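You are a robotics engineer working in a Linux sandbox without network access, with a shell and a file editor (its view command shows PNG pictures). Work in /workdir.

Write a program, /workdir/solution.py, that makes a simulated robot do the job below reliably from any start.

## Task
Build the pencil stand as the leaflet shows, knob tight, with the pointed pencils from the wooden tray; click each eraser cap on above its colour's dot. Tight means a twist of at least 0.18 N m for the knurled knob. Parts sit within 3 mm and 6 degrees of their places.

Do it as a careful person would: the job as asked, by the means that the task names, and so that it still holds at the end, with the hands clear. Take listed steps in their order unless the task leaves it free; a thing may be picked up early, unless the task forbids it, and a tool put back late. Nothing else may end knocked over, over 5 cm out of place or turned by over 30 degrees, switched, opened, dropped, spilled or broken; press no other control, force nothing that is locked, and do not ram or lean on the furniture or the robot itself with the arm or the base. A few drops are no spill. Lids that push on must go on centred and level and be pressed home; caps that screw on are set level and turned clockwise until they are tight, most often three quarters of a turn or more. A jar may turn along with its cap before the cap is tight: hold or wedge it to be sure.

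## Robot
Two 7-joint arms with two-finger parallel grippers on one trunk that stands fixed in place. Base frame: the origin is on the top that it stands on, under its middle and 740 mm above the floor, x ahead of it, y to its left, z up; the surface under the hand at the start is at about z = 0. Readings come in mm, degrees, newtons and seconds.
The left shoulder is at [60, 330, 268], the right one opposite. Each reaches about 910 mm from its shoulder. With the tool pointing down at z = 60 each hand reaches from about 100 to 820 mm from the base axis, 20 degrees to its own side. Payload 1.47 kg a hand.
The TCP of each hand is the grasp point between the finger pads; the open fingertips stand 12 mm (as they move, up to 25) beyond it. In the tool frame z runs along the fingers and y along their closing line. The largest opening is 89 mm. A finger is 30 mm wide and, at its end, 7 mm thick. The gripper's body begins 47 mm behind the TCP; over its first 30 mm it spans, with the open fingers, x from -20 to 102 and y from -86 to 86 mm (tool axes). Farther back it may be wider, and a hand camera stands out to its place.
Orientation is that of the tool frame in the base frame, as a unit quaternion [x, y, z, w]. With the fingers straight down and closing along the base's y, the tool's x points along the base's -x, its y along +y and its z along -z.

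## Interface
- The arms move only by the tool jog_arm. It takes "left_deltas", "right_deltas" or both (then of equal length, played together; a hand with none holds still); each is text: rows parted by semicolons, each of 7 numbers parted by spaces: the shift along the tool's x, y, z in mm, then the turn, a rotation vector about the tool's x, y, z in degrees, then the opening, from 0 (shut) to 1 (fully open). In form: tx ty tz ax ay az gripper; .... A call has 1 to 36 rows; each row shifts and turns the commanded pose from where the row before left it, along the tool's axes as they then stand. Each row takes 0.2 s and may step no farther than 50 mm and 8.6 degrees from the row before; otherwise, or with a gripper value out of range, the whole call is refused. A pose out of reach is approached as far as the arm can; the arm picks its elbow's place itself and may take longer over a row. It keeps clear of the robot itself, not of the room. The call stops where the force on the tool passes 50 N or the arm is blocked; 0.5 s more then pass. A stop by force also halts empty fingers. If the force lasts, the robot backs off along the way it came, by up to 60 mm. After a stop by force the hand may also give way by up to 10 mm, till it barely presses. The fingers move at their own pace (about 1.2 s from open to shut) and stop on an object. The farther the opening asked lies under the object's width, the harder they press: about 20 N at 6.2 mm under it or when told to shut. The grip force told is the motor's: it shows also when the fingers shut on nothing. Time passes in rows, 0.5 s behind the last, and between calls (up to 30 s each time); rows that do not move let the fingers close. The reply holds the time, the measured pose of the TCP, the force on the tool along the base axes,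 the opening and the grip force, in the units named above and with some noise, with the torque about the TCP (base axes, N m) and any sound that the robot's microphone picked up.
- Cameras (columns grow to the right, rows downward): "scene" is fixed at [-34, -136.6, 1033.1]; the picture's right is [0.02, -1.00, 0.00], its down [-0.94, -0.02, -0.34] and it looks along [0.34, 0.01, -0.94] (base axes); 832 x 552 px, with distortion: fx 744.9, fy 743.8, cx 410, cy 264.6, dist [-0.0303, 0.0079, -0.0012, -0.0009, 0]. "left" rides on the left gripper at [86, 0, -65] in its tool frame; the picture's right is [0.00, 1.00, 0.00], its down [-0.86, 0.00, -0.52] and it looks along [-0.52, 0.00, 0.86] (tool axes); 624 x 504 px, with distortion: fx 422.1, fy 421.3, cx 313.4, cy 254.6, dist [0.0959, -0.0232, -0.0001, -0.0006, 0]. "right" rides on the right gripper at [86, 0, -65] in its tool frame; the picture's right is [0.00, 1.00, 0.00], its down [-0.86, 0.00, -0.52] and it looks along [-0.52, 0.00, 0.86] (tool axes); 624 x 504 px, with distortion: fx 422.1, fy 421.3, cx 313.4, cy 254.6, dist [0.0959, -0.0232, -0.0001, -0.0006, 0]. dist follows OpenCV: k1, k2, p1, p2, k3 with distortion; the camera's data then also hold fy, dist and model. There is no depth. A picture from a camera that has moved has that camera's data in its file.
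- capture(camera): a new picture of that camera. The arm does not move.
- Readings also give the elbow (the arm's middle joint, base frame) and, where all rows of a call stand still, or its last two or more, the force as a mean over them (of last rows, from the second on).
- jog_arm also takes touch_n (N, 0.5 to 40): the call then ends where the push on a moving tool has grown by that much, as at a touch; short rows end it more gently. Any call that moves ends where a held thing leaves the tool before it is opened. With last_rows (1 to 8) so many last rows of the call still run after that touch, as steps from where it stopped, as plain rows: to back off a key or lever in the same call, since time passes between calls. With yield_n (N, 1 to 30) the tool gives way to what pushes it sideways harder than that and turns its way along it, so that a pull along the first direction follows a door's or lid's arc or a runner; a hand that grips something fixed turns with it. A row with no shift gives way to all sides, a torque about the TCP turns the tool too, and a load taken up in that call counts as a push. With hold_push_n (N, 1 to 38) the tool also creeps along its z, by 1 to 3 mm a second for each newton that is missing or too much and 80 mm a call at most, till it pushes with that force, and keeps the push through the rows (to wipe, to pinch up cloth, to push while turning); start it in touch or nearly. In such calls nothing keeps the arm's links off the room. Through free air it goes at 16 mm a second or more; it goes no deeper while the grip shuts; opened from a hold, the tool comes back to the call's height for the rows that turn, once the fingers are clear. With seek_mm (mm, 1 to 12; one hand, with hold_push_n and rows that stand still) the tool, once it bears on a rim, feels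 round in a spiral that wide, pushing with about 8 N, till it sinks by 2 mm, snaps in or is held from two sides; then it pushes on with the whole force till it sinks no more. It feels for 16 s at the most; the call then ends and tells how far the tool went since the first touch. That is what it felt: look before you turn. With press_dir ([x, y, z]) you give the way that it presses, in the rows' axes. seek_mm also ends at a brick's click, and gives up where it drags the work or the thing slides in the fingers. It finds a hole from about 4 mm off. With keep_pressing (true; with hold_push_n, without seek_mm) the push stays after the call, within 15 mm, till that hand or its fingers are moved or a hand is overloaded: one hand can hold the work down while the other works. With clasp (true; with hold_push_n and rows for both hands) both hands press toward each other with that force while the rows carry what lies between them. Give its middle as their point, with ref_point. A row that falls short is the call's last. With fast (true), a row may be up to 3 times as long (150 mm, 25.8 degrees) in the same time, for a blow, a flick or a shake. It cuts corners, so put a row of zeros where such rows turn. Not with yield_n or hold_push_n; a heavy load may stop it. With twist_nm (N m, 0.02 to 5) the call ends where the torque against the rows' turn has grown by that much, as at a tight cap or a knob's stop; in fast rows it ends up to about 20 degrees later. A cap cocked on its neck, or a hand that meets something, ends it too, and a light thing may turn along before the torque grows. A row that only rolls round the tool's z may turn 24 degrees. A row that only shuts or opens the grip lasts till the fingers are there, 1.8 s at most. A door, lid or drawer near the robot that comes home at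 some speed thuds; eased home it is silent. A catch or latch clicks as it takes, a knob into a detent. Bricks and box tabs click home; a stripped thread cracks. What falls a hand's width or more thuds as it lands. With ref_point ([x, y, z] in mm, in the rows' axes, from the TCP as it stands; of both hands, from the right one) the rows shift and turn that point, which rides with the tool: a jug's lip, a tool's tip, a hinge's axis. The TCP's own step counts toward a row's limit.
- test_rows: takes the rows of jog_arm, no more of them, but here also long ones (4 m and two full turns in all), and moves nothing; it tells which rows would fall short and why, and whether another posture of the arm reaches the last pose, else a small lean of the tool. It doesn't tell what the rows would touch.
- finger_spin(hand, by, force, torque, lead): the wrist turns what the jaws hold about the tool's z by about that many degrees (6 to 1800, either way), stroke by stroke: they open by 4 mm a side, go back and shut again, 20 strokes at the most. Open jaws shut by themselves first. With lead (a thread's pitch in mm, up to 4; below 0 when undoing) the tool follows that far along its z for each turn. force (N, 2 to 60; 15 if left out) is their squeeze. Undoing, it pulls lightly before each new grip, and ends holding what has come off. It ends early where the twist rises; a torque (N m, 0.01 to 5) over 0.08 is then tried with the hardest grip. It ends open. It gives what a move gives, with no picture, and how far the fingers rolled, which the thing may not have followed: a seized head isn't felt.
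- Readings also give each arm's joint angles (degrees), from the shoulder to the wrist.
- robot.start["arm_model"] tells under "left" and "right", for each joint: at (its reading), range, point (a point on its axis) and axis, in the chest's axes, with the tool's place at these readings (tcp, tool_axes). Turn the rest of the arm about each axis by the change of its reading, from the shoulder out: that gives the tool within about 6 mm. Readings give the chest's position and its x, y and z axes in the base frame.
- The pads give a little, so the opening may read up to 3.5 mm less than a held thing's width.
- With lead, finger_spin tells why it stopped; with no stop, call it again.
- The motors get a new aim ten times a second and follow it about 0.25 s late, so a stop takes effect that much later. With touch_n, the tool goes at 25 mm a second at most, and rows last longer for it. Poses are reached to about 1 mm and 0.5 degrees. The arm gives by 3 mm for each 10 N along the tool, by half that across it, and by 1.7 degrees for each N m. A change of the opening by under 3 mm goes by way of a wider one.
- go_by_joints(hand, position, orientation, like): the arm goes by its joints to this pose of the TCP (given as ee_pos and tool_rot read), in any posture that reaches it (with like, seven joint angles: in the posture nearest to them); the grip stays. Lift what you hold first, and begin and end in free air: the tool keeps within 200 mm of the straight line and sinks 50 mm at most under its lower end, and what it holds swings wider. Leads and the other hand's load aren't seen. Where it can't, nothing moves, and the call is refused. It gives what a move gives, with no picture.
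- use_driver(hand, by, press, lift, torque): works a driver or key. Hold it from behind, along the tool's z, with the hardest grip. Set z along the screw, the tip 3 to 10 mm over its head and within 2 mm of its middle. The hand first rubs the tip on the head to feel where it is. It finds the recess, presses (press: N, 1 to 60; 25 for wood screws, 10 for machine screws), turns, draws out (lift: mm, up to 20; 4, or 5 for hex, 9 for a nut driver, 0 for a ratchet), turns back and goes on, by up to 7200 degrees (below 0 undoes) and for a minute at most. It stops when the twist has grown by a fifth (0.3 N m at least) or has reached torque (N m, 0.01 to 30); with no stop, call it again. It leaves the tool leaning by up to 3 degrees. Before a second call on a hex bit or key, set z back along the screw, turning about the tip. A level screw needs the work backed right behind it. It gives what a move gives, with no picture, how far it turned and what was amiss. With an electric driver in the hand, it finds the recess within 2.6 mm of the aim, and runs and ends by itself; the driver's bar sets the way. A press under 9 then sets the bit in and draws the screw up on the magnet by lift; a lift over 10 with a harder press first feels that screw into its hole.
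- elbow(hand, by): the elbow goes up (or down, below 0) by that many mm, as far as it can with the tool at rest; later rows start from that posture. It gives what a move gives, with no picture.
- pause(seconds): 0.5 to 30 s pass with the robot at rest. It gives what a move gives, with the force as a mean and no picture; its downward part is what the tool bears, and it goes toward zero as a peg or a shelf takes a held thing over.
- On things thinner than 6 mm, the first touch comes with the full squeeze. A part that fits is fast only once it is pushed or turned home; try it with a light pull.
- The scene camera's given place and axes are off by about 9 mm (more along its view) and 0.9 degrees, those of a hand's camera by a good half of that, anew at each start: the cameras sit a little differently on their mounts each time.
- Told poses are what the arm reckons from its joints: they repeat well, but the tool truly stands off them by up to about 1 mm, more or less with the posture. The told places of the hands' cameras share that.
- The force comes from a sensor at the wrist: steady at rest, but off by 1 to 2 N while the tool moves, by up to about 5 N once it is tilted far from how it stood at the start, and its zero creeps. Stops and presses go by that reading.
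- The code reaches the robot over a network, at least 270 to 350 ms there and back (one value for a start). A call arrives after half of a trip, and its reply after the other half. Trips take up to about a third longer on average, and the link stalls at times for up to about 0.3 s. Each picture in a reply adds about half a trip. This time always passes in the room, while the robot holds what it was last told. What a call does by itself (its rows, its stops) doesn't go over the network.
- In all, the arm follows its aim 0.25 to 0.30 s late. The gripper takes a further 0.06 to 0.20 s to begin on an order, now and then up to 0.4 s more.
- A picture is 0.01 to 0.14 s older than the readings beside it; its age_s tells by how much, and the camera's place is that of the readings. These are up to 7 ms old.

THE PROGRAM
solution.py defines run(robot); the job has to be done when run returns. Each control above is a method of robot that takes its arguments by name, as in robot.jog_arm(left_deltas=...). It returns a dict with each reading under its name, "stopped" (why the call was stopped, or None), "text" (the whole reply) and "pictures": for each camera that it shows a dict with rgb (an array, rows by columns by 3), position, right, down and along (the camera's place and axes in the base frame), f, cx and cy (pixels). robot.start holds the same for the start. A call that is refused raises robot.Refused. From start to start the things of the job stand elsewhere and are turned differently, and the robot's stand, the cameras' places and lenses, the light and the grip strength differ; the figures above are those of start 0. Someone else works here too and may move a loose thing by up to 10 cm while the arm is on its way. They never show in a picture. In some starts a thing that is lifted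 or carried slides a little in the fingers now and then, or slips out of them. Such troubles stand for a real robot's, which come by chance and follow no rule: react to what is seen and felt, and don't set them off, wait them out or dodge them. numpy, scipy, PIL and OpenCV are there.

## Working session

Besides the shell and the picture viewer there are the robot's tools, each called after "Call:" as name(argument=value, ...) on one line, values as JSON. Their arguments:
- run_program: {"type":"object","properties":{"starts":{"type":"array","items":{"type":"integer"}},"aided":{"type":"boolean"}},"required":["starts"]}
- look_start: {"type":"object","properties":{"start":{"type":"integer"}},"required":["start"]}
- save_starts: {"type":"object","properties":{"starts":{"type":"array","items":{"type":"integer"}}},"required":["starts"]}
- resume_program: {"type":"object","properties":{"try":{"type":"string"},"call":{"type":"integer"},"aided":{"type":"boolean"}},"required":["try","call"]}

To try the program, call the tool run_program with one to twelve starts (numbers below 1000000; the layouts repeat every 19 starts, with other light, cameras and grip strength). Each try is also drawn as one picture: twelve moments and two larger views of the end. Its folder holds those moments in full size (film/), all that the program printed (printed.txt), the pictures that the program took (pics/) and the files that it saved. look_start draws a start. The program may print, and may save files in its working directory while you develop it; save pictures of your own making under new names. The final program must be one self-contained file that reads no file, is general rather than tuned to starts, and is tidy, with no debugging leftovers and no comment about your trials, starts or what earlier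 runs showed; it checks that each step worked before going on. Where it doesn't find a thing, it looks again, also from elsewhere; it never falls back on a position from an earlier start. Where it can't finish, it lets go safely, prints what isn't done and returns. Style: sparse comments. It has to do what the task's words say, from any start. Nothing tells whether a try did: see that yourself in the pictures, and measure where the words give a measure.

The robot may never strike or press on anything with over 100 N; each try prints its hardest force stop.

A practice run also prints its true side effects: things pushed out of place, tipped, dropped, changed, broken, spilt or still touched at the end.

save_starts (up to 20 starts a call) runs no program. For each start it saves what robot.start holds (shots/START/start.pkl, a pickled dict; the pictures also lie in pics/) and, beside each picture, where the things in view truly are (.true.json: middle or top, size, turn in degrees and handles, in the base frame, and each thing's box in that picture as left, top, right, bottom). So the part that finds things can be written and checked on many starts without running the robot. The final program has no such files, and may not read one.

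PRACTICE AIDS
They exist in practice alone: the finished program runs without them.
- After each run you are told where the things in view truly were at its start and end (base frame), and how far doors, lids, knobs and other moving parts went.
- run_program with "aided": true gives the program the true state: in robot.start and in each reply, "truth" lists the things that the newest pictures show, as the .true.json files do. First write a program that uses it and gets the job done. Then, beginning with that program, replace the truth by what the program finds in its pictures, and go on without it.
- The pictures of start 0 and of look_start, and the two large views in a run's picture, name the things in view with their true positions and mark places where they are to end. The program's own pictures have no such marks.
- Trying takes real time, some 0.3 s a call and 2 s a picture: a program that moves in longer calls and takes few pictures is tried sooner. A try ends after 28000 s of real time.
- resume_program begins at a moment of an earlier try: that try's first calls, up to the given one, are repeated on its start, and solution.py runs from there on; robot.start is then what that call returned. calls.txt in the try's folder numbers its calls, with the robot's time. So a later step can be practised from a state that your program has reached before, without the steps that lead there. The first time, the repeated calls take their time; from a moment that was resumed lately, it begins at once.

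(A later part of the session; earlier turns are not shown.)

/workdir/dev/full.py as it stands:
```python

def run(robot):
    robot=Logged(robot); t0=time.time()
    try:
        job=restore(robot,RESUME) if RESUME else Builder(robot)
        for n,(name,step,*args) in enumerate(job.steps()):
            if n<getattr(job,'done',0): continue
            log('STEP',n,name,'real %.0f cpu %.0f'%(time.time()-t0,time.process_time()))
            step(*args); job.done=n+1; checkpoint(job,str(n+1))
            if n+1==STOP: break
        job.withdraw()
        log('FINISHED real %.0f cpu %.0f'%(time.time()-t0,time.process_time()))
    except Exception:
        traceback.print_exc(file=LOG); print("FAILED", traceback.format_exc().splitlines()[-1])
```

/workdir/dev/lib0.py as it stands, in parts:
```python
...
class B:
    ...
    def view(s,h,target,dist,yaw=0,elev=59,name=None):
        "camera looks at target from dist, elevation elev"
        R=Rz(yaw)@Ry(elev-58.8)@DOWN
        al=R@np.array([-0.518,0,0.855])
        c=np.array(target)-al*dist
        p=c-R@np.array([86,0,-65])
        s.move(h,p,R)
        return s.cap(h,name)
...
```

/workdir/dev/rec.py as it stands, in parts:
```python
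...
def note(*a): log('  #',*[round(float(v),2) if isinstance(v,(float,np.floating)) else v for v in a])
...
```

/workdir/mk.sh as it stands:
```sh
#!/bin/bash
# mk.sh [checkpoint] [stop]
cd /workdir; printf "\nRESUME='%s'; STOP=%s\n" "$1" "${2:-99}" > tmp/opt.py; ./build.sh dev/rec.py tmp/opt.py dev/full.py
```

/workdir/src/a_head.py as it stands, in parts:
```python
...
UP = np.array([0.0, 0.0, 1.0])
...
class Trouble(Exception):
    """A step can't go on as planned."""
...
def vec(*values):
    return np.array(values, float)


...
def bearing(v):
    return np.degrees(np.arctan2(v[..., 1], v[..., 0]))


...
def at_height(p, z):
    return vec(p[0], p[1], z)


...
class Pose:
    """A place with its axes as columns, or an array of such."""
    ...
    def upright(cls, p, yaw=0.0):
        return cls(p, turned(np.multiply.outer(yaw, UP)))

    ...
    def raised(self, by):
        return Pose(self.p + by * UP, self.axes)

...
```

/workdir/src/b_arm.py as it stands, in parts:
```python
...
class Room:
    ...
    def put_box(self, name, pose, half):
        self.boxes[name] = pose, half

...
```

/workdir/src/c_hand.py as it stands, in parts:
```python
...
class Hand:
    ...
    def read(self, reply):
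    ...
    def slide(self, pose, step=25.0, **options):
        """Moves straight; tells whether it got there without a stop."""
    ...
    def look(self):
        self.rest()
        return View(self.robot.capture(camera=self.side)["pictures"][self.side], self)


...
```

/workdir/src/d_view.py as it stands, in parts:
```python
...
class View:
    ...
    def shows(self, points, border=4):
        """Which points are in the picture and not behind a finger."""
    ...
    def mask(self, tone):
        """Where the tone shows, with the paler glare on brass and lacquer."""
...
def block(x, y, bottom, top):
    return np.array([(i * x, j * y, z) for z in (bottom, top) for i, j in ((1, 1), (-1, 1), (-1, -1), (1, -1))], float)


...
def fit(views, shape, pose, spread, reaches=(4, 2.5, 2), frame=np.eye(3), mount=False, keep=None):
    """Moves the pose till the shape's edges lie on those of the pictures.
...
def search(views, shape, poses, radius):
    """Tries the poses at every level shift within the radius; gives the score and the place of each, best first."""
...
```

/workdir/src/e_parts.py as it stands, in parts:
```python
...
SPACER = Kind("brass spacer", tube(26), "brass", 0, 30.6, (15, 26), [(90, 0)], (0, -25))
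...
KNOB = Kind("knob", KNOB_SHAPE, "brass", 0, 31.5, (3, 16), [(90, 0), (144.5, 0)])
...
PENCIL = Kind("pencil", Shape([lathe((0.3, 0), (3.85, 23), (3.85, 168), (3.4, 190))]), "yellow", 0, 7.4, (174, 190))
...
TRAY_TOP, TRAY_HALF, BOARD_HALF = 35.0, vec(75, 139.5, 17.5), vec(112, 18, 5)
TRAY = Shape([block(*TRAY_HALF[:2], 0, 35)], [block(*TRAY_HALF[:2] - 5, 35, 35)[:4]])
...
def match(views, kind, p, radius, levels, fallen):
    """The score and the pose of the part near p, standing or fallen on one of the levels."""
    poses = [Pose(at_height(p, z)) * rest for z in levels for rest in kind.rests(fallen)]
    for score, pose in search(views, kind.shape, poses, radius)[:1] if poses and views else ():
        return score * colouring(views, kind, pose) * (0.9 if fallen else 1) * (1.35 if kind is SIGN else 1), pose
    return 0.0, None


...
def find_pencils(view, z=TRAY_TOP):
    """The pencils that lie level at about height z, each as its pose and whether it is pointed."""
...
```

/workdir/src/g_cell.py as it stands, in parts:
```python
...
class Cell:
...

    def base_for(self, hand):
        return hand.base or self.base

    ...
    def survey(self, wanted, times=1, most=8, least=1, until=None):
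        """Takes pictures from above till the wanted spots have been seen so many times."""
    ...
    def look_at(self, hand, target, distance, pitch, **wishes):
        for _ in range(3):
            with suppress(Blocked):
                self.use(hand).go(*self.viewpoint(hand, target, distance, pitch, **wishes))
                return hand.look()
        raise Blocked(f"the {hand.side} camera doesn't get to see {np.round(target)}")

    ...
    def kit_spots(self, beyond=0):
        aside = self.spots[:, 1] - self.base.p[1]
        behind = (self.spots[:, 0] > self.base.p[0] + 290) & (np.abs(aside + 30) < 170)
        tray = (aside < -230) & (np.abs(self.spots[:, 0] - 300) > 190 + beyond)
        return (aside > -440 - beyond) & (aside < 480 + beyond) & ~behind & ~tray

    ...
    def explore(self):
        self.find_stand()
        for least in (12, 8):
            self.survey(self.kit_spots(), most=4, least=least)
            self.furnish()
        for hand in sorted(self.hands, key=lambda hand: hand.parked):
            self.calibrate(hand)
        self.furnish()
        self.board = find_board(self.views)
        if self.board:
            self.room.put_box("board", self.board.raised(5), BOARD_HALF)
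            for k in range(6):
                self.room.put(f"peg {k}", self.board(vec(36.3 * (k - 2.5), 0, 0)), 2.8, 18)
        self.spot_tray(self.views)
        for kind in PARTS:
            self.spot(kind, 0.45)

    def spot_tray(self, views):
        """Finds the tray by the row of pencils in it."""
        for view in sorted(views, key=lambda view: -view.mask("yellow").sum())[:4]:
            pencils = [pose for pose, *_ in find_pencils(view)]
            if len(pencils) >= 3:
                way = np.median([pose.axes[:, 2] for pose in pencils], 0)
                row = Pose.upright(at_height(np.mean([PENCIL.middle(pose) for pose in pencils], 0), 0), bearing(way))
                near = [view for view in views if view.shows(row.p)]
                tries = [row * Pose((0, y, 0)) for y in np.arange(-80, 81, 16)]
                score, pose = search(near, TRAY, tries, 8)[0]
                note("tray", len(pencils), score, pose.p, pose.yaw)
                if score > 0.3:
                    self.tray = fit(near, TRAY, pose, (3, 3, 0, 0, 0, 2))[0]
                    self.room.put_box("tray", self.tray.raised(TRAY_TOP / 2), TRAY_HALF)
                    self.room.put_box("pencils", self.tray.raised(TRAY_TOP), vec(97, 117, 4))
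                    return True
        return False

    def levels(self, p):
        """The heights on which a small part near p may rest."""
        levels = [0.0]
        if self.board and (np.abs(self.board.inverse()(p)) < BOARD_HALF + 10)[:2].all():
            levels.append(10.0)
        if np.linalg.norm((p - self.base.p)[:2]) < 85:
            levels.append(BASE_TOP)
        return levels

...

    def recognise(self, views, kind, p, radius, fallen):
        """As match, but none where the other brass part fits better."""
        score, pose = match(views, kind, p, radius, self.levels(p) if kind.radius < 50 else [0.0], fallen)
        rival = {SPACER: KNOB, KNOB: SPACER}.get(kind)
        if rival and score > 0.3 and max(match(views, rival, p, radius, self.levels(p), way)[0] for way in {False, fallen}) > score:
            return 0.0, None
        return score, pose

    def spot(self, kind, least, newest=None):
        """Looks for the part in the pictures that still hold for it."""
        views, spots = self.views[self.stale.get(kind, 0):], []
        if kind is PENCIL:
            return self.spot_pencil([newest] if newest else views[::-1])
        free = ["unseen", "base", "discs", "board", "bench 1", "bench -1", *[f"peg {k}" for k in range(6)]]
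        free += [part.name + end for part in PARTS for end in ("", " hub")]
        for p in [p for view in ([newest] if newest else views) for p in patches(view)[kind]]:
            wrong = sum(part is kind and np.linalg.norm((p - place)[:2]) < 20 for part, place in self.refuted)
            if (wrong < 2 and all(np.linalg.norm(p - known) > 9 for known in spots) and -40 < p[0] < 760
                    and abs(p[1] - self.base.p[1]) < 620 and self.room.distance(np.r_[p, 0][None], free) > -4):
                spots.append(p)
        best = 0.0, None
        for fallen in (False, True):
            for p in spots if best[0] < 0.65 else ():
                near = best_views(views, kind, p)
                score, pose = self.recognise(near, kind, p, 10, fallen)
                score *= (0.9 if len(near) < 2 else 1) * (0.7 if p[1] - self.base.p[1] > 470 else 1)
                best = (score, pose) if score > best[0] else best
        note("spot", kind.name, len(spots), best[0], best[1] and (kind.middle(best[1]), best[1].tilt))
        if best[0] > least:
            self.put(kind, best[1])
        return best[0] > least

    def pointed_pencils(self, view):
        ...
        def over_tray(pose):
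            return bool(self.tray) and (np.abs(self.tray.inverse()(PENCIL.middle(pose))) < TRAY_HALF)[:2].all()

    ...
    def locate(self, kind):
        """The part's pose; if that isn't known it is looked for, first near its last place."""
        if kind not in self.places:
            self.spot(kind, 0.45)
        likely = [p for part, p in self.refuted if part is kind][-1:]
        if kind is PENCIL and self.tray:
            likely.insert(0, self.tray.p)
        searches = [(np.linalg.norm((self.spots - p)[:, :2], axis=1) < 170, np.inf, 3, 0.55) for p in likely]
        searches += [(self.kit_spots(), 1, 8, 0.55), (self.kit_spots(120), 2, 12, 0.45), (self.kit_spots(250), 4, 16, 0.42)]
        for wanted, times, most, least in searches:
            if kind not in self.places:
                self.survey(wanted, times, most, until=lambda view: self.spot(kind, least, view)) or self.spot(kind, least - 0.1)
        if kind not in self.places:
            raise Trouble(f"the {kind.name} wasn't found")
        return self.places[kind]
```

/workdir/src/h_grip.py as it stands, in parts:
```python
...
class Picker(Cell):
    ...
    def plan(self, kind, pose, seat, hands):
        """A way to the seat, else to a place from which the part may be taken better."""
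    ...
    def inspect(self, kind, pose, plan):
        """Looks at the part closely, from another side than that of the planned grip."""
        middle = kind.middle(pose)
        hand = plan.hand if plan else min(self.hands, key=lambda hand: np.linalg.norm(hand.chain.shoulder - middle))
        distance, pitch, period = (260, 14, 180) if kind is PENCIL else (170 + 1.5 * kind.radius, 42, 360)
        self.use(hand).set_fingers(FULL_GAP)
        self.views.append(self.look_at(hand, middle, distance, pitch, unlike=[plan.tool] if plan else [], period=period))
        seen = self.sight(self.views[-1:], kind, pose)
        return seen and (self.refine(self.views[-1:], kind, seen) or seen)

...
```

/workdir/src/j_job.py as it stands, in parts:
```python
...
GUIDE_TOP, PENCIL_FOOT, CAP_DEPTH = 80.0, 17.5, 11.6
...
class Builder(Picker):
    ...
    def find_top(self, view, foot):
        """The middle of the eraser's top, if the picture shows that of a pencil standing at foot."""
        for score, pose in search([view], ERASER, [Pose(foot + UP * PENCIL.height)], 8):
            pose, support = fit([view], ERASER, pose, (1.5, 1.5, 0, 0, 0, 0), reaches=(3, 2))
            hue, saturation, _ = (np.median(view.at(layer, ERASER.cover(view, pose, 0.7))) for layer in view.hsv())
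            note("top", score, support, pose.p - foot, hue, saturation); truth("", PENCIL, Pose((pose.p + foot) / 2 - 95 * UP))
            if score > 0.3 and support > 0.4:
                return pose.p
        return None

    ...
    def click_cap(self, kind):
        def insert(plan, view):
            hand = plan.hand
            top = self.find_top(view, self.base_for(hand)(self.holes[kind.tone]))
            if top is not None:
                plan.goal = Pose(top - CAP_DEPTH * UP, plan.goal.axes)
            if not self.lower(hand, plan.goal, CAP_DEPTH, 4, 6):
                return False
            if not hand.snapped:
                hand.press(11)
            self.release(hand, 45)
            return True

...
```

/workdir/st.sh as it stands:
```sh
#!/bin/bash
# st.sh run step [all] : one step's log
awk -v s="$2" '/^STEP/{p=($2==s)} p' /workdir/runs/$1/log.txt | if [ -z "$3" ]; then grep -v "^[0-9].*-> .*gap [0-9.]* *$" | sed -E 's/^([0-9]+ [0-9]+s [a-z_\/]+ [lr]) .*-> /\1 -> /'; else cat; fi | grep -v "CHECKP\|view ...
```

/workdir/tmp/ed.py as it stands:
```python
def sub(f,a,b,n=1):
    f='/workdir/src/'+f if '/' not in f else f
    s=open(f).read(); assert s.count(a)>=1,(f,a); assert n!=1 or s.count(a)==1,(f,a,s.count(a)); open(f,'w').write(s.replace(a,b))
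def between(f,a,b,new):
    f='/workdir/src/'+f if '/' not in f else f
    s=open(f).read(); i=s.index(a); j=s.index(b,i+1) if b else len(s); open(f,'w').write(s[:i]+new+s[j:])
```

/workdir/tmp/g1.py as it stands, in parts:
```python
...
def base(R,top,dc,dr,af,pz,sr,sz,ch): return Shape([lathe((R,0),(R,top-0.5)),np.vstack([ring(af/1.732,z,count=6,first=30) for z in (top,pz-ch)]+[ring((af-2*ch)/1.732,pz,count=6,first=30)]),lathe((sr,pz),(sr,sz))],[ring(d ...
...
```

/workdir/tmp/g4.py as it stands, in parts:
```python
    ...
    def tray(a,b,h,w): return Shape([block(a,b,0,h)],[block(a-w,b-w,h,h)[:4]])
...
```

```bash
cd /workdir && python3 - <<'E'
exec(open('/workdir/tmp/ed.py').read())
f='g_cell.py'
sub(f,'''        self.spot_tray(self.views)
        for kind''','''        self.find_tray()
        for kind''')
between(f,'    def spot_tray(','    def levels(','''    def spot_tray(self, view):
        """Finds the tray by the row of pencils in it."""
        pencils = [pose for pose, *_ in find_pencils(view)] if view.mask("yellow").sum() > 1500 else []
        rows = [[other for other in pencils if other.axes[:, 2] @ pose.axes[:, 2] > 0.99] for pose in pencils]
        row = max(rows, key=len, default=[])
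        if len(row) < 3:
            return False
        middle = np.median([PENCIL.middle(pose) for pose in row], 0)
        middle = Pose.upright(at_height(middle, 0), bearing(np.median([pose.axes[:, 2] for pose in row], 0)))
        near = [view for view in self.views if view.shows(middle(block(60, 60, 0, 35))).all()][-3:] or [view]
        score, pose = search(near, TRAY, [middle * Pose((0, y, 0)) for y in np.arange(-96, 97, 16)], 8)[0]
        note("tray", len(row), len(near), score, pose.p, pose.yaw)
        if score > 0.3:
            self.tray = fit(near, TRAY, pose, (3, 3, 0, 0, 0, 2))[0]
            self.room.put_box("tray", self.tray.raised(TRAY_TOP / 2), TRAY_HALF)
            self.room.put_box("pencils", self.tray.raised(TRAY_TOP), vec(97, 117, 4))
        return score > 0.3

    def find_tray(self):
        beside = np.linalg.norm((self.spots - self.base.p - vec(-30, -260, 0))[:, :2], axis=1) < 190
        if not (any(self.spot_tray(view) for view in self.views[::-1]) or self.survey(beside, np.inf, 5, until=self.spot_tray)
                or self.survey(self.kit_spots(120), 3, 16, until=self.spot_tray)):
            raise Trouble("the tray wasn't found")
        with suppress(Blocked):
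            self.views.append(self.look_at(self.nearest(self.tray.p), self.tray.p + TRAY_TOP * UP, 370, 14))
            self.spot_tray(self.views[-1])

''')
sub(f,'''    def base_for(''','''    def nearest(self, p):
        return min(self.hands, key=lambda hand: abs(np.linalg.norm((hand.chain.shoulder - p)[:2]) - 250))

    def base_for(''')
sub('h_grip.py','hand = plan.hand if plan else min(self.hands, key=lambda hand: np.linalg.norm(hand.chain.shoulder - middle))','hand = plan.hand if plan else self.nearest(middle)')
between(f,'    def recognise(','    def spot(','''    def recognise(self, views, kind, p, radius, fallen, doubt=0.0):
        """As match, but none where the other brass part fits better by more than the doubt."""
        score, pose = match(views, kind, p, radius, self.levels(p) if kind.radius < 50 else [0.0], fallen)
        rival = {SPACER: KNOB, KNOB: SPACER}.get(kind)
        if rival and score > 0.3:
            lead = max(match(views, rival, p, radius, self.levels(p), way)[0] for way in {False, fallen}) - score
            if lead > 0:
                return (score - 0.2, pose) if lead < doubt else (0.0, None)
        return score, pose

''')
sub(f,'self.recognise(near, kind, p, 10, fallen)','self.recognise(near, kind, p, 10, fallen, 0.12)')
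sub(f,'return bool(self.tray) and (np.abs(','return (np.abs(')
sub(f,'if kind is PENCIL and self.tray:','if kind is PENCIL:')
E
./st.sh 020_start5 15 | grep -v "refined\|sight\|TOUCH"; ./st.sh 020_start5 14 | grep  "hand\|held\|lowered\|check"; ./st.sh 020_start5 18 | grep "check"; ./st.sh 020_start11 6 | grep "hand\|held\|lowered"; ./st.sh 020_start15 8 | grep -A1 "top"; ./st.sh 020_start17 9 | grep -A1 "# top"; grep -B1 -A3 REFUSED runs/020_start17/log.txt | cut -c1-220
```

```text
STEP 15 orange cap real 979 cpu 76
 TRUE orange cap [543.0, 262.0, 13.0] yaw 47.0 tilt 0 err [0.7 0.2 0.4]
 # plan ('left', 'Seat', 3.3)
 TRUE orange cap [543.0, 262.0, 13.0] yaw 47.0 tilt 0 err [0.3 -0.8 0.7]
 # gripped 12.3 12.5 [-0.33 0.15 0.06]
 # in hand [-1.45 -0.34 0.64] [0.32 2.91 -0.55] shift 0.92 support 1.0 12.3
 TRUE held orange cap [543.0, 263.0, 71.0] yaw 45.0 tilt 0 err [0.1 0.7 0.7] tool [-0.3 -0.6 -0.7] 
 # in hand [-1.23 -0.44 0.29] [0.33 2. -0.44] shift 0.97 support 1.0 12.3
 TRUE held orange cap [358.0, -17.0, 247.0] yaw 93.0 tilt 0 err [0.3 0. 0.8] tool [0.3 0.1 -0.8] 
 # top 0.66 0.98 [2.39 -1.43 190. ] 19.73 0.41
 TRUE pencil [359.0, -18.0, 113.0] yaw 164.0 tilt 1 err [-0.1 -0.2 0.5]
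 # lowered [0. 0. 0.] [-0.06 0.22 0.09] False True
 # check orange cap [6.26 1.9 8.75] 1.57 support 0.82 colour 0.89
 TRUE placed orange cap [360.0, -18.0, 210.0] yaw 92.0 tilt 1 err [-0.3 0.5 1.1]
 # check orange cap [-0.87 0.1 1.16] 3.58 support 0.96 colour 0.91
 TRUE placed orange cap [360.0, -18.0, 210.0] yaw 92.0 tilt 1 err [-0.3 0.5 1.1]
 # in hand [0.3 0.34 -0.79] [-0.03 1.24 0.01] shift 0.7 support 1.0 12.3
 TRUE held red cap [460.0, -130.0, 71.0] yaw -139.0 tilt 0 err [1.3 -0.5 1. ] tool [1.2 -0.7 -1. ] 
 # in hand [-1.58 0.25 0.96] [0.03 -2.71 -0.14] shift 0.52 support 0.92 12.3
 TRUE held red cap [320.0, -39.0, 248.0] yaw -90.0 tilt 0 err [1.4 0.7 1.8] tool [1.4 -0.7 -1.8] SLIP
468 1035s lower/slide r -> [317.3, -38.5, 222.3] F [1.6, -0.2, 1.5] Tz 0.01 gap 12.9 stopped in row 11 (right hand): TOUCH | heard: snap
 # lowered [0. 0. 0.] [0.7 0.59 -0.38] False True
 # check red cap [0.98 -0.33 1.63] 0.25 support 1.0 colour 1.0
 # check purple cap [-2.65 -0.35 -3.17] 2.59 support 0.77 colour 1.0
 # check purple cap [-0.77 -1.2 0.5 ] 0.69 support 1.0 colour 1.0
 # in hand [-0.09 -0.31 -0.6 ] [0.51 -2.1 0.19] shift 0.47 support 0.61 4.8
 TRUE held sign [407.0, 172.0, 78.0] yaw -176.0 tilt 0 err [-0.7 0.6 0.9] tool [-0.7 -0.6 -0.9] 
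 # in hand [-1.1 -0.07 0.02] [0.23 -6.87 0.43] shift 0.84 support 0.67 4.8
 TRUE held sign [271.0, 205.0, 185.0] yaw 90.0 tilt 0 err [0.4 0.5 0.4] tool [-0.5 -0.4 -0.4] 
219 546s lower/slide l -> [270.5, 203.8, 176.5] F [-0.4, 1.1, -0.2] Tz 0.0 gap 4.8 stopped in row 6 (left hand): TOUCH
 # lowered [0. 0. 0.] [0.28 -0.28 5.67] False False
222 550s lower/slide l -> [272.2, 203.1, 179.3] F [0.2, 0.3, 1.1] Tz 0.0 gap 4.8 stopped in row 3 (left hand): TOUCH
 # lowered [1.3 0. 0. ] [2.04 -0.92 8.47] False False
225 555s lower/slide l -> [270.0, 204.3, 170.6] F [4.6, 1.1, -1.6] Tz 0.0 gap 4.8 stopped in row 9 (left hand): TOUCH | heard: snap
 # lowered [-1.3 0. 0. ] [-0.16 0.05 -0.23] False True
247 608s sink/slide r -> [377.1, 123.2, 247.0] F [0.0, 0.2, 1.4] Tz 0.07 gap 6.8 stopped in row 13 (right hand): TOUCH
 # sunk [-0. 0. 0.] [-1.06 0.38 39.12] False
250 621s sink/slide r -> [377.1, 122.8, 207.7] F [-0.4, 0.4, 0.9] Tz 0.09 gap 6.8 stopped in row 16 (right hand): TOUCH
 # sunk [0. 0. 0.] [-2.21 1.71 0.01] False
 # top 0.65 0.4 [-7.09 5.5 190. ] 25.79 0.46
 TRUE pencil [356.0, 127.0, 113.0] yaw 165.0 tilt 1 err [2.4 -3.8 0.5]
 # top 0.67 0.87 [-3.7 0.32 190. ] 19.49 0.41
 TRUE pencil [356.0, 127.0, 113.0] yaw 165.0 tilt 1 err [0.7 -1.2 0.5]
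 # top 0.4 0.4 [-0.71 -3.6 190. ] 47.77 0.4
 TRUE pencil [271.0, 0.0, 113.0] yaw -121.0 tilt 0 err [0.9 1.9 0.5]
 # top 0.68 0.93 [0.98 0.38 190. ] 19.25 0.41
 TRUE pencil [271.0, 0.0, 113.0] yaw -121.0 tilt 0 err [0.1 -0. 0.5]
   TRUE held pencil [340.0, -272.0, 93.0] yaw -74.0 tilt 90 err [0.2 0.1 0. ] tool [ 0.2 -0.1 -0. ] 
REFUSED go_by_joints right {'position': [291.7, -110.1, 307.0], 'like': [2.0, 4.9, 0.0, 130.1, 56.7, 118.8, -143.7]} it found no way there; nothing moved
393 923s swing/slide r {2x[-11.46 -2.23 2.73 1.77 -3.46 -4.9 0]} -> [407.9, -271.3, 104.9] F [-0.1, 0.9, 0.4] Tz 0.01 gap 6.5 
394 924s swing/slide r {2x[-10.43 -6.7 2.12 2.68 -2.89 -5.18 0]} -> [385.7, -260.2, 103.8] F [0.0, 0.8, 0.6] Tz 0.02 gap 6.5 
395 926s swing/slide r {2x[-8.11 -10.45 1.6 3.48 -2.06 -5.46 0]} -> [363.9, -245.3, 107.6] F [-0.3, 0.7, 0.5] Tz 0.03 gap 6.5 
--
435 1004s go/swing r [332.5, -158.7, 260.9] [59, -36, 0, 152, -45, 71, 49] -> [332.1, -158.4, 260.7] F [-0.3, 0.9, 0.5] Tz -0.1 gap 6.5 
REFUSED go_by_joints right {'position': [235.1, -100.5, 506.8], 'like': [115.3, -64.6, 0.0, 156.2, -89.7, 100.4, 91.7]} it found no way there; nothing moved
436 1006s swing/slide r {3x[6.66 2.3 -20.26 -1.13 5.31 0.93 0]} -> [314.0, -133.3, 316.8] F [-0.4, 1.1, 0.4] Tz -0.15 gap 6.5 
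437 1008s swing/slide r {3x[11.55 4.88 -19.56 0.17 5.47 2.42 0]} -> [291.1, -112.1, 379.3] F [-0.1, 1.1, 0.6] Tz -0.19 gap 6.5 
438 1009s swing/slide r {3x[15.63 5.64 -17.22 1.35 5.02 3.98 0]} -> [263.7, -99.5, 444.1] F [0.0, 0.5, 0.6] Tz -0.13 gap 6.5 
```

```bash
cd /workdir && python3 - <<'E'
exec(open('/workdir/tmp/ed.py').read())
f='j_job.py'
sub(f,'if score > 0.3 and support > 0.4:','if score > 0.3 and support > 0.55 and 10 < hue < 25 and 0.25 < saturation < 0.85:')
sub(f,'''            top = self.find_top(view, self.base_for(hand)(self.holes[kind.tone]))
            if top is not None:
                plan.goal = Pose(top - CAP_DEPTH * UP, plan.goal.axes)
''','''            foot, hover = self.base_for(hand)(self.holes[kind.tone]), hand.aim
            top = self.find_top(view, foot)
            for shift in (vec(0, 0, 15), vec(0, 0, -12)):
                if top is None:
                    hand.slide(Pose(hover.p + shift, hover.axes))
                    top = self.find_top(hand.look(), foot)
            if top is not None:
                plan.goal = Pose(top - CAP_DEPTH * UP, plan.goal.axes)
''')
E
./mk.sh "" 99; rm -rf runs/00* runs/01[0-4]_* runs/01[78]_*
```

```text
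(no output)
```

Call:
run_program(starts=[19,21,22,23,26,28,29,31,33,35,37], aided=true)

```text
start 19: the program ran to its end; ended at 1467 s after 723 calls; force stops 0; side effects: none; picture: runs/021_start19/film.png
truly, at the start (base frame, mm): socket disc middle [285.0, 70.0, 14.0], turned -90.0 degrees; brass spacer middle [513.0, 287.0, 13.0], turned 114.0 degrees; guide disc middle [285.0, 210.0, 13.0], turned -90.0 degrees; top collar middle [482.0, -28.0, 10.0], turned -11.0 degrees; pointed pencil middle [325.0, -241.0, 35.0], turned 168.0 degrees; pointed pencil middle [320.0, -272.0, 35.0], turned -12.0 degrees; pointed pencil middle [306.0, -335.0, 35.0], turned 168.0 degrees; pointed pencil middle [298.0, -366.0, 35.0], turned 168.0 degrees; pointed pencil middle [286.0, -429.0, 34.0], turned -12.0 degrees; pointed pencil middle [275.0, -459.0, 35.0], turned 168.0 degrees; knurled knob middle [394.0, 180.0, 13.0], turned 48.0 degrees; small sign middle [119.0, 205.0, 20.0], turned -41.0 degrees; eraser cap middle [528.0, 176.0, 13.0], turned 4.0 degrees; eraser cap middle [479.0, 80.0, 23.0], turned 52.0 degrees; eraser cap middle [388.0, 272.0, 13.0], turned 38.0 degrees; eraser cap middle [365.0, 24.0, 13.0], turned 30.0 degrees
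truly, at the end (base frame, mm): socket disc middle [320.0, -95.0, 28.0], turned -90.0 degrees; guide disc middle [320.0, -95.0, 81.0], turned -90.0 degrees; top collar middle [320.0, -95.0, 104.0], turned 5.0 degrees; pointed pencil middle [281.0, -118.0, 113.0], turned -30.0 degrees; pointed pencil middle [322.0, -140.0, 113.0], turned 119.0 degrees; pointed pencil middle [281.0, -75.0, 113.0], turned -60.0 degrees; pointed pencil middle [319.0, -52.0, 113.0], turned -75.0 degrees; pointed pencil middle [356.0, -73.0, 113.0], turned 168.0 degrees; pointed pencil middle [359.0, -118.0, 113.0], turned 151.0 degrees; knurled knob middle [320.0, -95.0, 126.0], turned 2.0 degrees; small sign middle [320.0, -95.0, 150.0], turned -90.0 degrees; eraser cap middle [324.0, -140.0, 210.0], turned -116.0 degrees; eraser cap middle [361.0, -119.0, 210.0], turned 93.0 degrees; eraser cap middle [354.0, -72.0, 210.0], turned -71.0 degrees; eraser cap middle [318.0, -54.0, 210.0], turned 90.0 degrees; eraser cap middle [280.0, -76.0, 210.0], turned 91.0 degrees

start 21: the program ran to its end; ended at 1072 s after 496 calls; force stops 0; side effects: none; picture: runs/021_start21/film.png
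truly, at the start (base frame, mm): socket disc middle [285.0, 270.0, 14.0], turned -90.0 degrees; brass spacer middle [454.0, -17.0, 13.0], turned -111.0 degrees; guide disc middle [324.0, 418.0, 13.0], turned -166.0 degrees; top collar middle [594.0, 411.0, 10.0], turned -92.0 degrees; pointed pencil middle [267.0, -32.0, 35.0], turned 169.0 degrees; pointed pencil middle [263.0, -64.0, 35.0], turned -11.0 degrees; pointed pencil middle [250.0, -127.0, 35.0], turned 169.0 degrees; pointed pencil middle [242.0, -158.0, 35.0], turned 169.0 degrees; pointed pencil middle [232.0, -221.0, 34.0], turned -11.0 degrees; pointed pencil middle [222.0, -251.0, 35.0], turned 169.0 degrees; knurled knob middle [397.0, -21.0, 13.0], turned 92.0 degrees; small sign middle [141.0, 110.0, 20.0], turned 171.0 degrees; eraser cap middle [422.0, 168.0, 13.0], turned 79.0 degrees; eraser cap middle [507.0, 397.0, 13.0], turned -58.0 degrees; eraser cap middle [481.0, 167.0, 13.0], turned -174.0 degrees; eraser cap middle [101.0, 424.0, 13.0], turned 102.0 degrees
truly, at the end (base frame, mm): socket disc middle [320.0, 105.0, 28.0], turned -30.0 degrees; guide disc middle [320.0, 105.0, 81.0], turned 150.0 degrees; pointed pencil middle [283.0, 126.0, 113.0], turned 135.0 degrees; pointed pencil middle [319.0, 150.0, 113.0], turned 14.0 degrees; pointed pencil middle [360.0, 126.0, 113.0], turned 164.0 degrees; knurled knob middle [320.0, 105.0, 126.0], turned 81.0 degrees; small sign middle [320.0, 105.0, 150.0], turned -91.0 degrees; eraser cap middle [101.0, 424.0, 13.0], turned 102.0 degrees; eraser cap middle [377.0, 279.0, 13.0], turned 106.0 degrees; eraser cap middle [436.0, 421.0, 23.0], turned 94.0 degrees; gripper finger middle [281.0, 545.0, 26.0], turned -90.0 degrees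; gripper finger middle [281.0, 600.0, 26.0], turned -90.0 degrees; grooved tip middle [375.0, 565.0, 15.0], turned -90.0 degrees; toothed jaw middle [253.0, 690.0, 17.0], turned -90.0 degrees; grooved tip middle [375.0, 620.0, 15.0], turned -90.0 degrees; knurled nut middle [150.0, -800.0, 143.0], turned -90.0 degrees
FAILED <run_path>.Trouble: no hand can take the blue cap

start 22: the program ran to its end; ended at 1868 s after 913 calls; force stops 0; side effects: none; picture: runs/021_start22/film.png
truly, at the start (base frame, mm): socket disc middle [292.0, 375.0, 14.0], turned 177.0 degrees; brass spacer middle [284.0, 282.0, 13.0], turned 16.0 degrees; top collar middle [507.0, 497.0, 10.0], turned 122.0 degrees; pointed pencil middle [346.0, -29.0, 35.0], turned 164.0 degrees; pointed pencil middle [340.0, -60.0, 35.0], turned -16.0 degrees; pointed pencil middle [321.0, -121.0, 35.0], turned 164.0 degrees; pointed pencil middle [311.0, -152.0, 35.0], turned 164.0 degrees; pointed pencil middle [295.0, -214.0, 34.0], turned -16.0 degrees; pointed pencil middle [283.0, -243.0, 35.0], turned 164.0 degrees; knurled knob middle [583.0, 420.0, 13.0], turned 160.0 degrees; small sign middle [247.0, 520.0, 20.0], turned 103.0 degrees; eraser cap middle [315.0, 511.0, 13.0], turned 56.0 degrees; eraser cap middle [456.0, 325.0, 13.0], turned 49.0 degrees; eraser cap middle [384.0, 395.0, 13.0], turned -109.0 degrees; eraser cap middle [527.0, 453.0, 13.0], turned -83.0 degrees; eraser cap middle [452.0, 227.0, 13.0], turned -139.0 degrees
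truly, at the end (base frame, mm): socket disc middle [270.0, 155.0, 28.0], turned 149.0 degrees; guide disc middle [270.0, 155.0, 81.0], turned -31.0 degrees; top collar middle [270.0, 155.0, 104.0], turned 109.0 degrees; pointed pencil middle [231.0, 133.0, 113.0], turned 180.0 degrees; pointed pencil middle [308.0, 134.0, 113.0], turned 165.0 degrees; pointed pencil middle [99.0, 185.0, 4.0], turned -175.0 degrees; pointed pencil middle [272.0, 198.0, 113.0], turned 165.0 degrees; pointed pencil middle [310.0, 177.0, 113.0], turned 164.0 degrees; pointed pencil middle [269.0, 112.0, 113.0], turned 119.0 degrees; knurled knob middle [270.0, 155.0, 126.0], turned 84.0 degrees; small sign middle [270.0, 155.0, 150.0], turned -90.0 degrees; eraser cap middle [268.0, 113.0, 210.0], turned 64.0 degrees; eraser cap middle [307.0, 136.0, 210.0], turned -91.0 degrees; eraser cap middle [311.0, 177.0, 210.0], turned -91.0 degrees; eraser cap middle [274.0, 198.0, 210.0], turned -90.0 degrees; eraser cap middle [420.0, 80.0, 13.0], turned -68.0 degrees
FAILED <run_path>.Trouble: the purple cap doesn't go on

start 23: the program ran to its end; ended at 1283 s after 604 calls; force stops 0; side effects: none; picture: runs/021_start23/film.png
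truly, at the start (base frame, mm): socket disc middle [288.0, 55.0, 14.0], turned -90.0 degrees; brass spacer middle [175.0, 2.0, 13.0], turned 110.0 degrees; guide disc middle [116.0, 179.0, 13.0], turned 75.0 degrees; top collar middle [474.0, -93.0, 10.0], turned -86.0 degrees; pointed pencil middle [334.0, -254.0, 35.0], turned 176.0 degrees; pointed pencil middle [334.0, -286.0, 35.0], turned -4.0 degrees; pointed pencil middle [329.0, -350.0, 35.0], turned 176.0 degrees; pointed pencil middle [325.0, -382.0, 35.0], turned 176.0 degrees; pointed pencil middle [323.0, -446.0, 34.0], turned -4.0 degrees; pointed pencil middle [316.0, -477.0, 35.0], turned 176.0 degrees; knurled knob middle [569.0, 232.0, 13.0], turned -69.0 degrees; small sign middle [319.0, 308.0, 20.0], turned -177.0 degrees; eraser cap middle [433.0, -54.0, 13.0], turned -128.0 degrees; eraser cap middle [411.0, 194.0, 13.0], turned 162.0 degrees; eraser cap middle [176.0, -101.0, 13.0], turned -120.0 degrees; eraser cap middle [117.0, 83.0, 13.0], turned -180.0 degrees
truly, at the end (base frame, mm): socket disc middle [320.0, -95.0, 28.0], turned -90.0 degrees; guide disc middle [320.0, -95.0, 81.0], turned 90.0 degrees; top collar middle [320.0, -95.0, 104.0], turned -41.0 degrees; pointed pencil middle [321.0, -139.0, 113.0], turned 120.0 degrees; pointed pencil middle [282.0, -116.0, 113.0], turned -31.0 degrees; pointed pencil middle [359.0, -74.0, 113.0], turned 164.0 degrees; pointed pencil middle [282.0, -72.0, 113.0], turned -60.0 degrees; pointed pencil middle [320.0, -50.0, 113.0], turned -76.0 degrees; pointed pencil middle [358.0, -118.0, 113.0], turned 148.0 degrees; knurled knob middle [320.0, -95.0, 126.0], turned -135.0 degrees; small sign middle [320.0, -95.0, 150.0], turned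 -90.0 degrees; eraser cap middle [324.0, -139.0, 210.0], turned -89.0 degrees; eraser cap middle [358.0, -119.0, 210.0], turned -91.0 degrees; eraser cap middle [361.0, -75.0, 210.0], turned -89.0 degrees; eraser cap middle [321.0, -49.0, 210.0], turned -90.0 degrees; eraser cap middle [283.0, -70.0, 210.0], turned 91.0 degrees

start 26: the program ran to its end; ended at 1370 s after 660 calls; force stops 0; side effects: none; picture: runs/021_start26/film.png
truly, at the start (base frame, mm): brass spacer middle [408.0, -491.0, 13.0], turned -102.0 degrees; guide disc middle [286.0, 0.0, 13.0], turned 6.0 degrees; top collar middle [202.0, -344.0, 10.0], turned 104.0 degrees; pointed pencil middle [177.0, -449.0, 35.0], turned -166.0 degrees; pointed pencil middle [187.0, -480.0, 35.0], turned 14.0 degrees; pointed pencil middle [202.0, -542.0, 35.0], turned -166.0 degrees; pointed pencil middle [208.0, -573.0, 35.0], turned -166.0 degrees; pointed pencil middle [226.0, -635.0, 34.0], turned 14.0 degrees; pointed pencil middle [229.0, -667.0, 35.0], turned -166.0 degrees; knurled knob middle [396.0, 52.0, 13.0], turned 33.0 degrees; small sign middle [473.0, 146.0, 20.0], turned 148.0 degrees; eraser cap middle [504.0, -408.0, 13.0], turned -84.0 degrees; eraser cap middle [332.0, -186.0, 13.0], turned -162.0 degrees; eraser cap middle [261.0, -144.0, 13.0], turned 177.0 degrees; eraser cap middle [143.0, -25.0, 13.0], turned 94.0 degrees; eraser cap middle [406.0, -85.0, 13.0], turned -60.0 degrees
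truly, at the end (base frame, mm): socket disc middle [320.0, -295.0, 28.0], turned 30.0 degrees; guide disc middle [320.0, -295.0, 81.0], turned -30.0 degrees; top collar middle [320.0, -296.0, 104.0], turned -159.0 degrees; pointed pencil middle [359.0, -272.0, 113.0], turned 120.0 degrees; pointed pencil middle [282.0, -315.0, 113.0], turned 74.0 degrees; pointed pencil middle [359.0, -318.0, 113.0], turned 103.0 degrees; pointed pencil middle [320.0, -340.0, 113.0], turned 89.0 degrees; pointed pencil middle [322.0, -251.0, 113.0], turned -119.0 degrees; pointed pencil middle [282.0, -271.0, 113.0], turned 119.0 degrees; knurled knob middle [320.0, -295.0, 126.0], turned -13.0 degrees; small sign middle [320.0, -295.0, 150.0], turned 90.0 degrees; eraser cap middle [321.0, -343.0, 210.0], turned -89.0 degrees; eraser cap middle [362.0, -319.0, 210.0], turned 94.0 degrees; eraser cap middle [360.0, -271.0, 210.0], turned 91.0 degrees; eraser cap middle [324.0, -251.0, 210.0], turned 61.0 degrees; eraser cap middle [282.0, -269.0, 210.0], turned -90.0 degrees

start 28: the program ran to its end; ended at 1195 s after 577 calls; force stops 0; side effects: none; picture: runs/021_start28/film.png
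truly, at the start (base frame, mm): socket disc middle [292.0, 362.0, 14.0], turned -93.0 degrees; brass spacer middle [450.0, 249.0, 13.0], turned 111.0 degrees; guide disc middle [79.0, 503.0, 13.0], turned 34.0 degrees; top collar middle [442.0, 170.0, 10.0], turned -15.0 degrees; pointed pencil middle [289.0, 28.0, 35.0], turned 169.0 degrees; pointed pencil middle [285.0, -4.0, 35.0], turned -11.0 degrees; pointed pencil middle [272.0, -67.0, 35.0], turned 169.0 degrees; pointed pencil middle [265.0, -98.0, 35.0], turned 169.0 degrees; pointed pencil middle [255.0, -161.0, 34.0], turned -11.0 degrees; pointed pencil middle [245.0, -192.0, 35.0], turned 169.0 degrees; knurled knob middle [313.0, 469.0, 13.0], turned 46.0 degrees; small sign middle [566.0, 449.0, 20.0], turned 154.0 degrees; eraser cap middle [361.0, 514.0, 13.0], turned 126.0 degrees; eraser cap middle [415.0, 404.0, 13.0], turned 168.0 degrees; eraser cap middle [560.0, 504.0, 13.0], turned 103.0 degrees; eraser cap middle [454.0, 600.0, 13.0], turned 10.0 degrees
truly, at the end (base frame, mm): socket disc middle [320.0, 205.0, 28.0], turned -90.0 degrees; brass spacer middle [321.0, 205.0, 55.0], turned 96.0 degrees; guide disc middle [320.0, 205.0, 81.0], turned -90.0 degrees; top collar middle [320.0, 205.0, 104.0], turned -15.0 degrees; pointed pencil middle [319.0, 162.0, 113.0], turned 134.0 degrees; pointed pencil middle [283.0, 226.0, 113.0], turned 119.0 degrees; pointed pencil middle [357.0, 184.0, 113.0], turned 150.0 degrees; pointed pencil middle [358.0, 225.0, 113.0], turned 151.0 degrees; pointed pencil middle [283.0, 182.0, 113.0], turned 120.0 degrees; pointed pencil middle [321.0, 248.0, 113.0], turned 150.0 degrees; knurled knob middle [320.0, 205.0, 126.0], turned -40.0 degrees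; small sign middle [320.0, 205.0, 150.0], turned 91.0 degrees; eraser cap middle [318.0, 163.0, 210.0], turned 90.0 degrees; eraser cap middle [356.0, 185.0, 210.0], turned 91.0 degrees; eraser cap middle [358.0, 224.0, 210.0], turned 90.0 degrees; eraser cap middle [323.0, 248.0, 210.0], turned -90.0 degrees

start 29: the program ran to its end; ended at 841 s after 364 calls; force stops 0; side effects: none; picture: runs/021_start29/film.png
truly, at the start (base frame, mm): socket disc middle [290.0, 61.0, 14.0], turned -89.0 degrees; brass spacer middle [482.0, -96.0, 13.0], turned 153.0 degrees; top collar middle [564.0, 222.0, 10.0], turned 84.0 degrees; pointed pencil middle [266.0, -294.0, 35.0], turned -161.0 degrees; pointed pencil middle [279.0, -324.0, 35.0], turned 19.0 degrees; pointed pencil middle [299.0, -384.0, 35.0], turned -161.0 degrees; pointed pencil middle [308.0, -415.0, 35.0], turned -161.0 degrees; pointed pencil middle [331.0, -475.0, 34.0], turned 19.0 degrees; pointed pencil middle [338.0, -506.0, 35.0], turned -161.0 degrees; knurled knob middle [355.0, 170.0, 13.0], turned 102.0 degrees; small sign middle [560.0, 328.0, 20.0], turned 102.0 degrees; eraser cap middle [429.0, -158.0, 13.0], turned 116.0 degrees; eraser cap middle [285.0, 156.0, 13.0], turned -168.0 degrees; eraser cap middle [546.0, 146.0, 13.0], turned -75.0 degrees; eraser cap middle [360.0, -221.0, 13.0], turned 170.0 degrees; eraser cap middle [386.0, 17.0, 13.0], turned -15.0 degrees
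truly, at the end (base frame, mm): socket disc middle [320.0, -95.0, 28.0], turned -90.0 degrees; brass spacer middle [320.0, -96.0, 55.0], turned 165.0 degrees; guide disc middle [320.0, -95.0, 81.0], turned -90.0 degrees; top collar middle [320.0, -95.0, 104.0], turned 40.0 degrees; pointed pencil middle [266.0, -294.0, 35.0], turned -161.0 degrees; pointed pencil middle [279.0, -324.0, 35.0], turned 19.0 degrees; pointed pencil middle [299.0, -384.0, 35.0], turned -161.0 degrees; pointed pencil middle [308.0, -415.0, 35.0], turned -161.0 degrees; pointed pencil middle [331.0, -475.0, 34.0], turned 19.0 degrees; pointed pencil middle [338.0, -506.0, 35.0], turned -161.0 degrees; knurled knob middle [320.0, -95.0, 126.0], turned 50.0 degrees; small sign middle [560.0, 328.0, 20.0], turned 102.0 degrees; eraser cap middle [429.0, -158.0, 13.0], turned 116.0 degrees; eraser cap middle [285.0, 156.0, 13.0], turned -168.0 degrees; eraser cap middle [546.0, 146.0, 13.0], turned -75.0 degrees; eraser cap middle [360.0, -221.0, 13.0], turned 170.0 degrees
FAILED <run_path>.Trouble: the sign wasn't found

start 31: the program ran to its end; ended at 1341 s after 682 calls; force stops 0; side effects: none; picture: runs/021_start31/film.png
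truly, at the start (base frame, mm): socket disc middle [219.0, 372.0, 14.0], turned 177.0 degrees; brass spacer middle [652.0, 489.0, 13.0], turned 151.0 degrees; guide disc middle [285.0, 510.0, 13.0], turned -90.0 degrees; top collar middle [441.0, 232.0, 10.0], turned 16.0 degrees; pointed pencil middle [289.0, 34.0, 35.0], turned 153.0 degrees; pointed pencil middle [276.0, 5.0, 35.0], turned -27.0 degrees; pointed pencil middle [247.0, -52.0, 35.0], turned 153.0 degrees; pointed pencil middle [231.0, -80.0, 35.0], turned 153.0 degrees; pointed pencil middle [204.0, -138.0, 34.0], turned -27.0 degrees; knurled knob middle [483.0, 163.0, 13.0], turned 124.0 degrees; small sign middle [116.0, 509.0, 20.0], turned -152.0 degrees; eraser cap middle [422.0, 418.0, 13.0], turned -118.0 degrees; eraser cap middle [510.0, 590.0, 13.0], turned -162.0 degrees; eraser cap middle [348.0, 328.0, 13.0], turned -164.0 degrees; eraser cap middle [168.0, 481.0, 13.0], turned 37.0 degrees; eraser cap middle [384.0, 504.0, 13.0], turned -56.0 degrees
truly, at the end (base frame, mm): socket disc middle [320.0, 205.0, 28.0], turned 150.0 degrees; brass spacer middle [321.0, 204.0, 55.0], turned 115.0 degrees; guide disc middle [320.0, 205.0, 81.0], turned -150.0 degrees; top collar middle [320.0, 205.0, 104.0], turned 3.0 degrees; pointed pencil middle [320.0, 247.0, 113.0], turned 151.0 degrees; pointed pencil middle [283.0, 228.0, 113.0], turned 120.0 degrees; pointed pencil middle [357.0, 226.0, 113.0], turned 150.0 degrees; pointed pencil middle [358.0, 184.0, 113.0], turned 150.0 degrees; pointed pencil middle [281.0, 184.0, 113.0], turned 120.0 degrees; pointed pencil middle [318.0, 161.0, 113.0], turned 120.0 degrees; knurled knob middle [320.0, 205.0, 126.0], turned 93.0 degrees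; small sign middle [320.0, 205.0, 150.0], turned 90.0 degrees; eraser cap middle [316.0, 162.0, 210.0], turned -92.0 degrees; eraser cap middle [358.0, 185.0, 210.0], turned 91.0 degrees; eraser cap middle [354.0, 225.0, 210.0], turned 92.0 degrees; eraser cap middle [320.0, 245.0, 210.0], turned -88.0 degrees

start 33: the program ran to its end; ended at 1208 s after 581 calls; force stops 0; side effects: none; picture: runs/021_start33/film.png
truly, at the start (base frame, mm): socket disc middle [330.0, 459.0, 14.0], turned -97.0 degrees; brass spacer middle [387.0, 575.0, 13.0], turned -91.0 degrees; guide disc middle [282.0, 607.0, 13.0], turned -87.0 degrees; top collar middle [444.0, 368.0, 10.0], turned 40.0 degrees; pointed pencil middle [202.0, 142.0, 35.0], turned -176.0 degrees; pointed pencil middle [206.0, 111.0, 35.0], turned 4.0 degrees; pointed pencil middle [210.0, 47.0, 35.0], turned -176.0 degrees; pointed pencil middle [211.0, 15.0, 35.0], turned -176.0 degrees; pointed pencil middle [217.0, -49.0, 34.0], turned 4.0 degrees; pointed pencil middle [215.0, -81.0, 35.0], turned -176.0 degrees; knurled knob middle [465.0, 742.0, 13.0], turned -110.0 degrees; small sign middle [588.0, 611.0, 20.0], turned 24.0 degrees; eraser cap middle [164.0, 503.0, 13.0], turned -49.0 degrees; eraser cap middle [428.0, 500.0, 13.0], turned -99.0 degrees; eraser cap middle [388.0, 631.0, 13.0], turned 19.0 degrees; eraser cap middle [534.0, 486.0, 13.0], turned -159.0 degrees
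truly, at the end (base frame, mm): socket disc middle [320.0, 305.0, 28.0], turned -90.0 degrees; brass spacer middle [321.0, 305.0, 55.0], turned -121.0 degrees; guide disc middle [320.0, 305.0, 81.0], turned -150.0 degrees; top collar middle [321.0, 305.0, 104.0], turned 10.0 degrees; pointed pencil middle [319.0, 261.0, 113.0], turned 89.0 degrees; pointed pencil middle [282.0, 281.0, 113.0], turned 72.0 degrees; pointed pencil middle [357.0, 284.0, 113.0], turned 89.0 degrees; pointed pencil middle [322.0, 348.0, 113.0], turned 133.0 degrees; pointed pencil middle [283.0, 326.0, 113.0], turned 118.0 degrees; pointed pencil middle [359.0, 328.0, 113.0], turned -179.0 degrees; knurled knob middle [320.0, 305.0, 126.0], turned -174.0 degrees; small sign middle [320.0, 305.0, 150.0], turned -90.0 degrees; eraser cap middle [317.0, 260.0, 210.0], turned -88.0 degrees; eraser cap middle [356.0, 284.0, 210.0], turned -89.0 degrees; eraser cap middle [359.0, 330.0, 210.0], turned -90.0 degrees; eraser cap middle [324.0, 346.0, 210.0], turned 87.0 degrees

start 35: the program ran to its end; ended at 1394 s after 735 calls; force stops 4, the hardest at 62 N; side effects: none; picture: runs/021_start35/film.png
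truly, at the start (base frame, mm): socket disc middle [307.0, -42.0, 14.0], turned -90.0 degrees; brass spacer middle [414.0, -54.0, 13.0], turned 155.0 degrees; guide disc middle [178.0, 138.0, 13.0], turned -67.0 degrees; top collar middle [659.0, 58.0, 10.0], turned 155.0 degrees; pointed pencil middle [282.0, -362.0, 35.0], turned -171.0 degrees; pointed pencil middle [289.0, -394.0, 35.0], turned 9.0 degrees; pointed pencil middle [299.0, -457.0, 35.0], turned -171.0 degrees; pointed pencil middle [303.0, -489.0, 35.0], turned -171.0 degrees; pointed pencil middle [315.0, -551.0, 34.0], turned 9.0 degrees; pointed pencil middle [316.0, -584.0, 35.0], turned -171.0 degrees; knurled knob middle [461.0, 203.0, 13.0], turned -84.0 degrees; small sign middle [339.0, 128.0, 20.0], turned 71.0 degrees; eraser cap middle [551.0, 29.0, 13.0], turned 17.0 degrees; eraser cap middle [399.0, 79.0, 13.0], turned 35.0 degrees; eraser cap middle [513.0, -298.0, 13.0], turned 45.0 degrees; eraser cap middle [161.0, -179.0, 13.0], turned -145.0 degrees
truly, at the end (base frame, mm): socket disc middle [320.0, -195.0, 28.0], turned -90.0 degrees; guide disc middle [320.0, -195.0, 81.0], turned -90.0 degrees; top collar middle [755.0, 47.0, 10.0], turned 164.0 degrees; pointed pencil middle [282.0, -362.0, 35.0], turned -171.0 degrees; pointed pencil middle [289.0, -394.0, 35.0], turned 9.0 degrees; pointed pencil middle [299.0, -457.0, 35.0], turned -171.0 degrees; pointed pencil middle [303.0, -489.0, 35.0], turned -171.0 degrees; pointed pencil middle [315.0, -551.0, 34.0], turned 9.0 degrees; pointed pencil middle [316.0, -584.0, 35.0], turned -171.0 degrees; knurled knob middle [461.0, 203.0, 13.0], turned -84.0 degrees; small sign middle [339.0, 128.0, 20.0], turned 71.0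 degrees; eraser cap middle [551.0, 29.0, 13.0], turned 17.0 degrees; eraser cap middle [399.0, 79.0, 13.0], turned 35.0 degrees; eraser cap middle [513.0, -298.0, 13.0], turned 45.0 degrees; eraser cap middle [161.0, -179.0, 13.0], turned -145.0 degrees; eraser cap middle [543.0, 174.0, 13.0], turned -87.0 degrees
FAILED <run_path>.Trouble: the top collar wasn't found

start 37: the program ran to its end; ended at 1234 s after 584 calls; force stops 0; side effects: none; picture: runs/021_start37/film.png
truly, at the start (base frame, mm): socket disc middle [290.0, 159.0, 14.0], turned -3.0 degrees; brass spacer middle [535.0, 395.0, 13.0], turned 163.0 degrees; guide disc middle [281.0, 317.0, 13.0], turned -90.0 degrees; top collar middle [406.0, 208.0, 10.0], turned 20.0 degrees; pointed pencil middle [354.0, -188.0, 35.0], turned 171.0 degrees; pointed pencil middle [351.0, -220.0, 35.0], turned -9.0 degrees; pointed pencil middle [340.0, -283.0, 35.0], turned 171.0 degrees; pointed pencil middle [334.0, -314.0, 35.0], turned 171.0 degrees; pointed pencil middle [326.0, -378.0, 34.0], turned -9.0 degrees; pointed pencil middle [317.0, -409.0, 35.0], turned 171.0 degrees; knurled knob middle [413.0, 144.0, 13.0], turned -99.0 degrees; small sign middle [375.0, 364.0, 20.0], turned -2.0 degrees; eraser cap middle [178.0, 289.0, 13.0], turned 116.0 degrees; eraser cap middle [444.0, 332.0, 13.0], turned -69.0 degrees; eraser cap middle [436.0, 17.0, 13.0], turned 171.0 degrees; eraser cap middle [561.0, 313.0, 13.0], turned 144.0 degrees
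truly, at the end (base frame, mm): socket disc middle [320.0, 5.0, 28.0], turned 30.0 degrees; guide disc middle [320.0, 5.0, 81.0], turned -90.0 degrees; top collar middle [320.0, 5.0, 104.0], turned 5.0 degrees; pointed pencil middle [359.0, -19.0, 113.0], turned 163.0 degrees; pointed pencil middle [321.0, 50.0, 113.0], turned 0.0 degrees; pointed pencil middle [359.0, 25.0, 113.0], turned -180.0 degrees; pointed pencil middle [283.0, 26.0, 113.0], turned 104.0 degrees; pointed pencil middle [322.0, -39.0, 113.0], turned 120.0 degrees; pointed pencil middle [281.0, -17.0, 113.0], turned 15.0 degrees; knurled knob middle [320.0, 5.0, 126.0], turned -107.0 degrees; small sign middle [320.0, 5.0, 150.0], turned -90.0 degrees; eraser cap middle [323.0, -38.0, 210.0], turned -91.0 degrees; eraser cap middle [360.0, -22.0, 210.0], turned -89.0 degrees; eraser cap middle [361.0, 23.0, 210.0], turned 91.0 degrees; eraser cap middle [322.0, 51.0, 210.0], turned 89.0 degrees; eraser cap middle [283.0, 24.0, 210.0], turned -91.0 degrees
```

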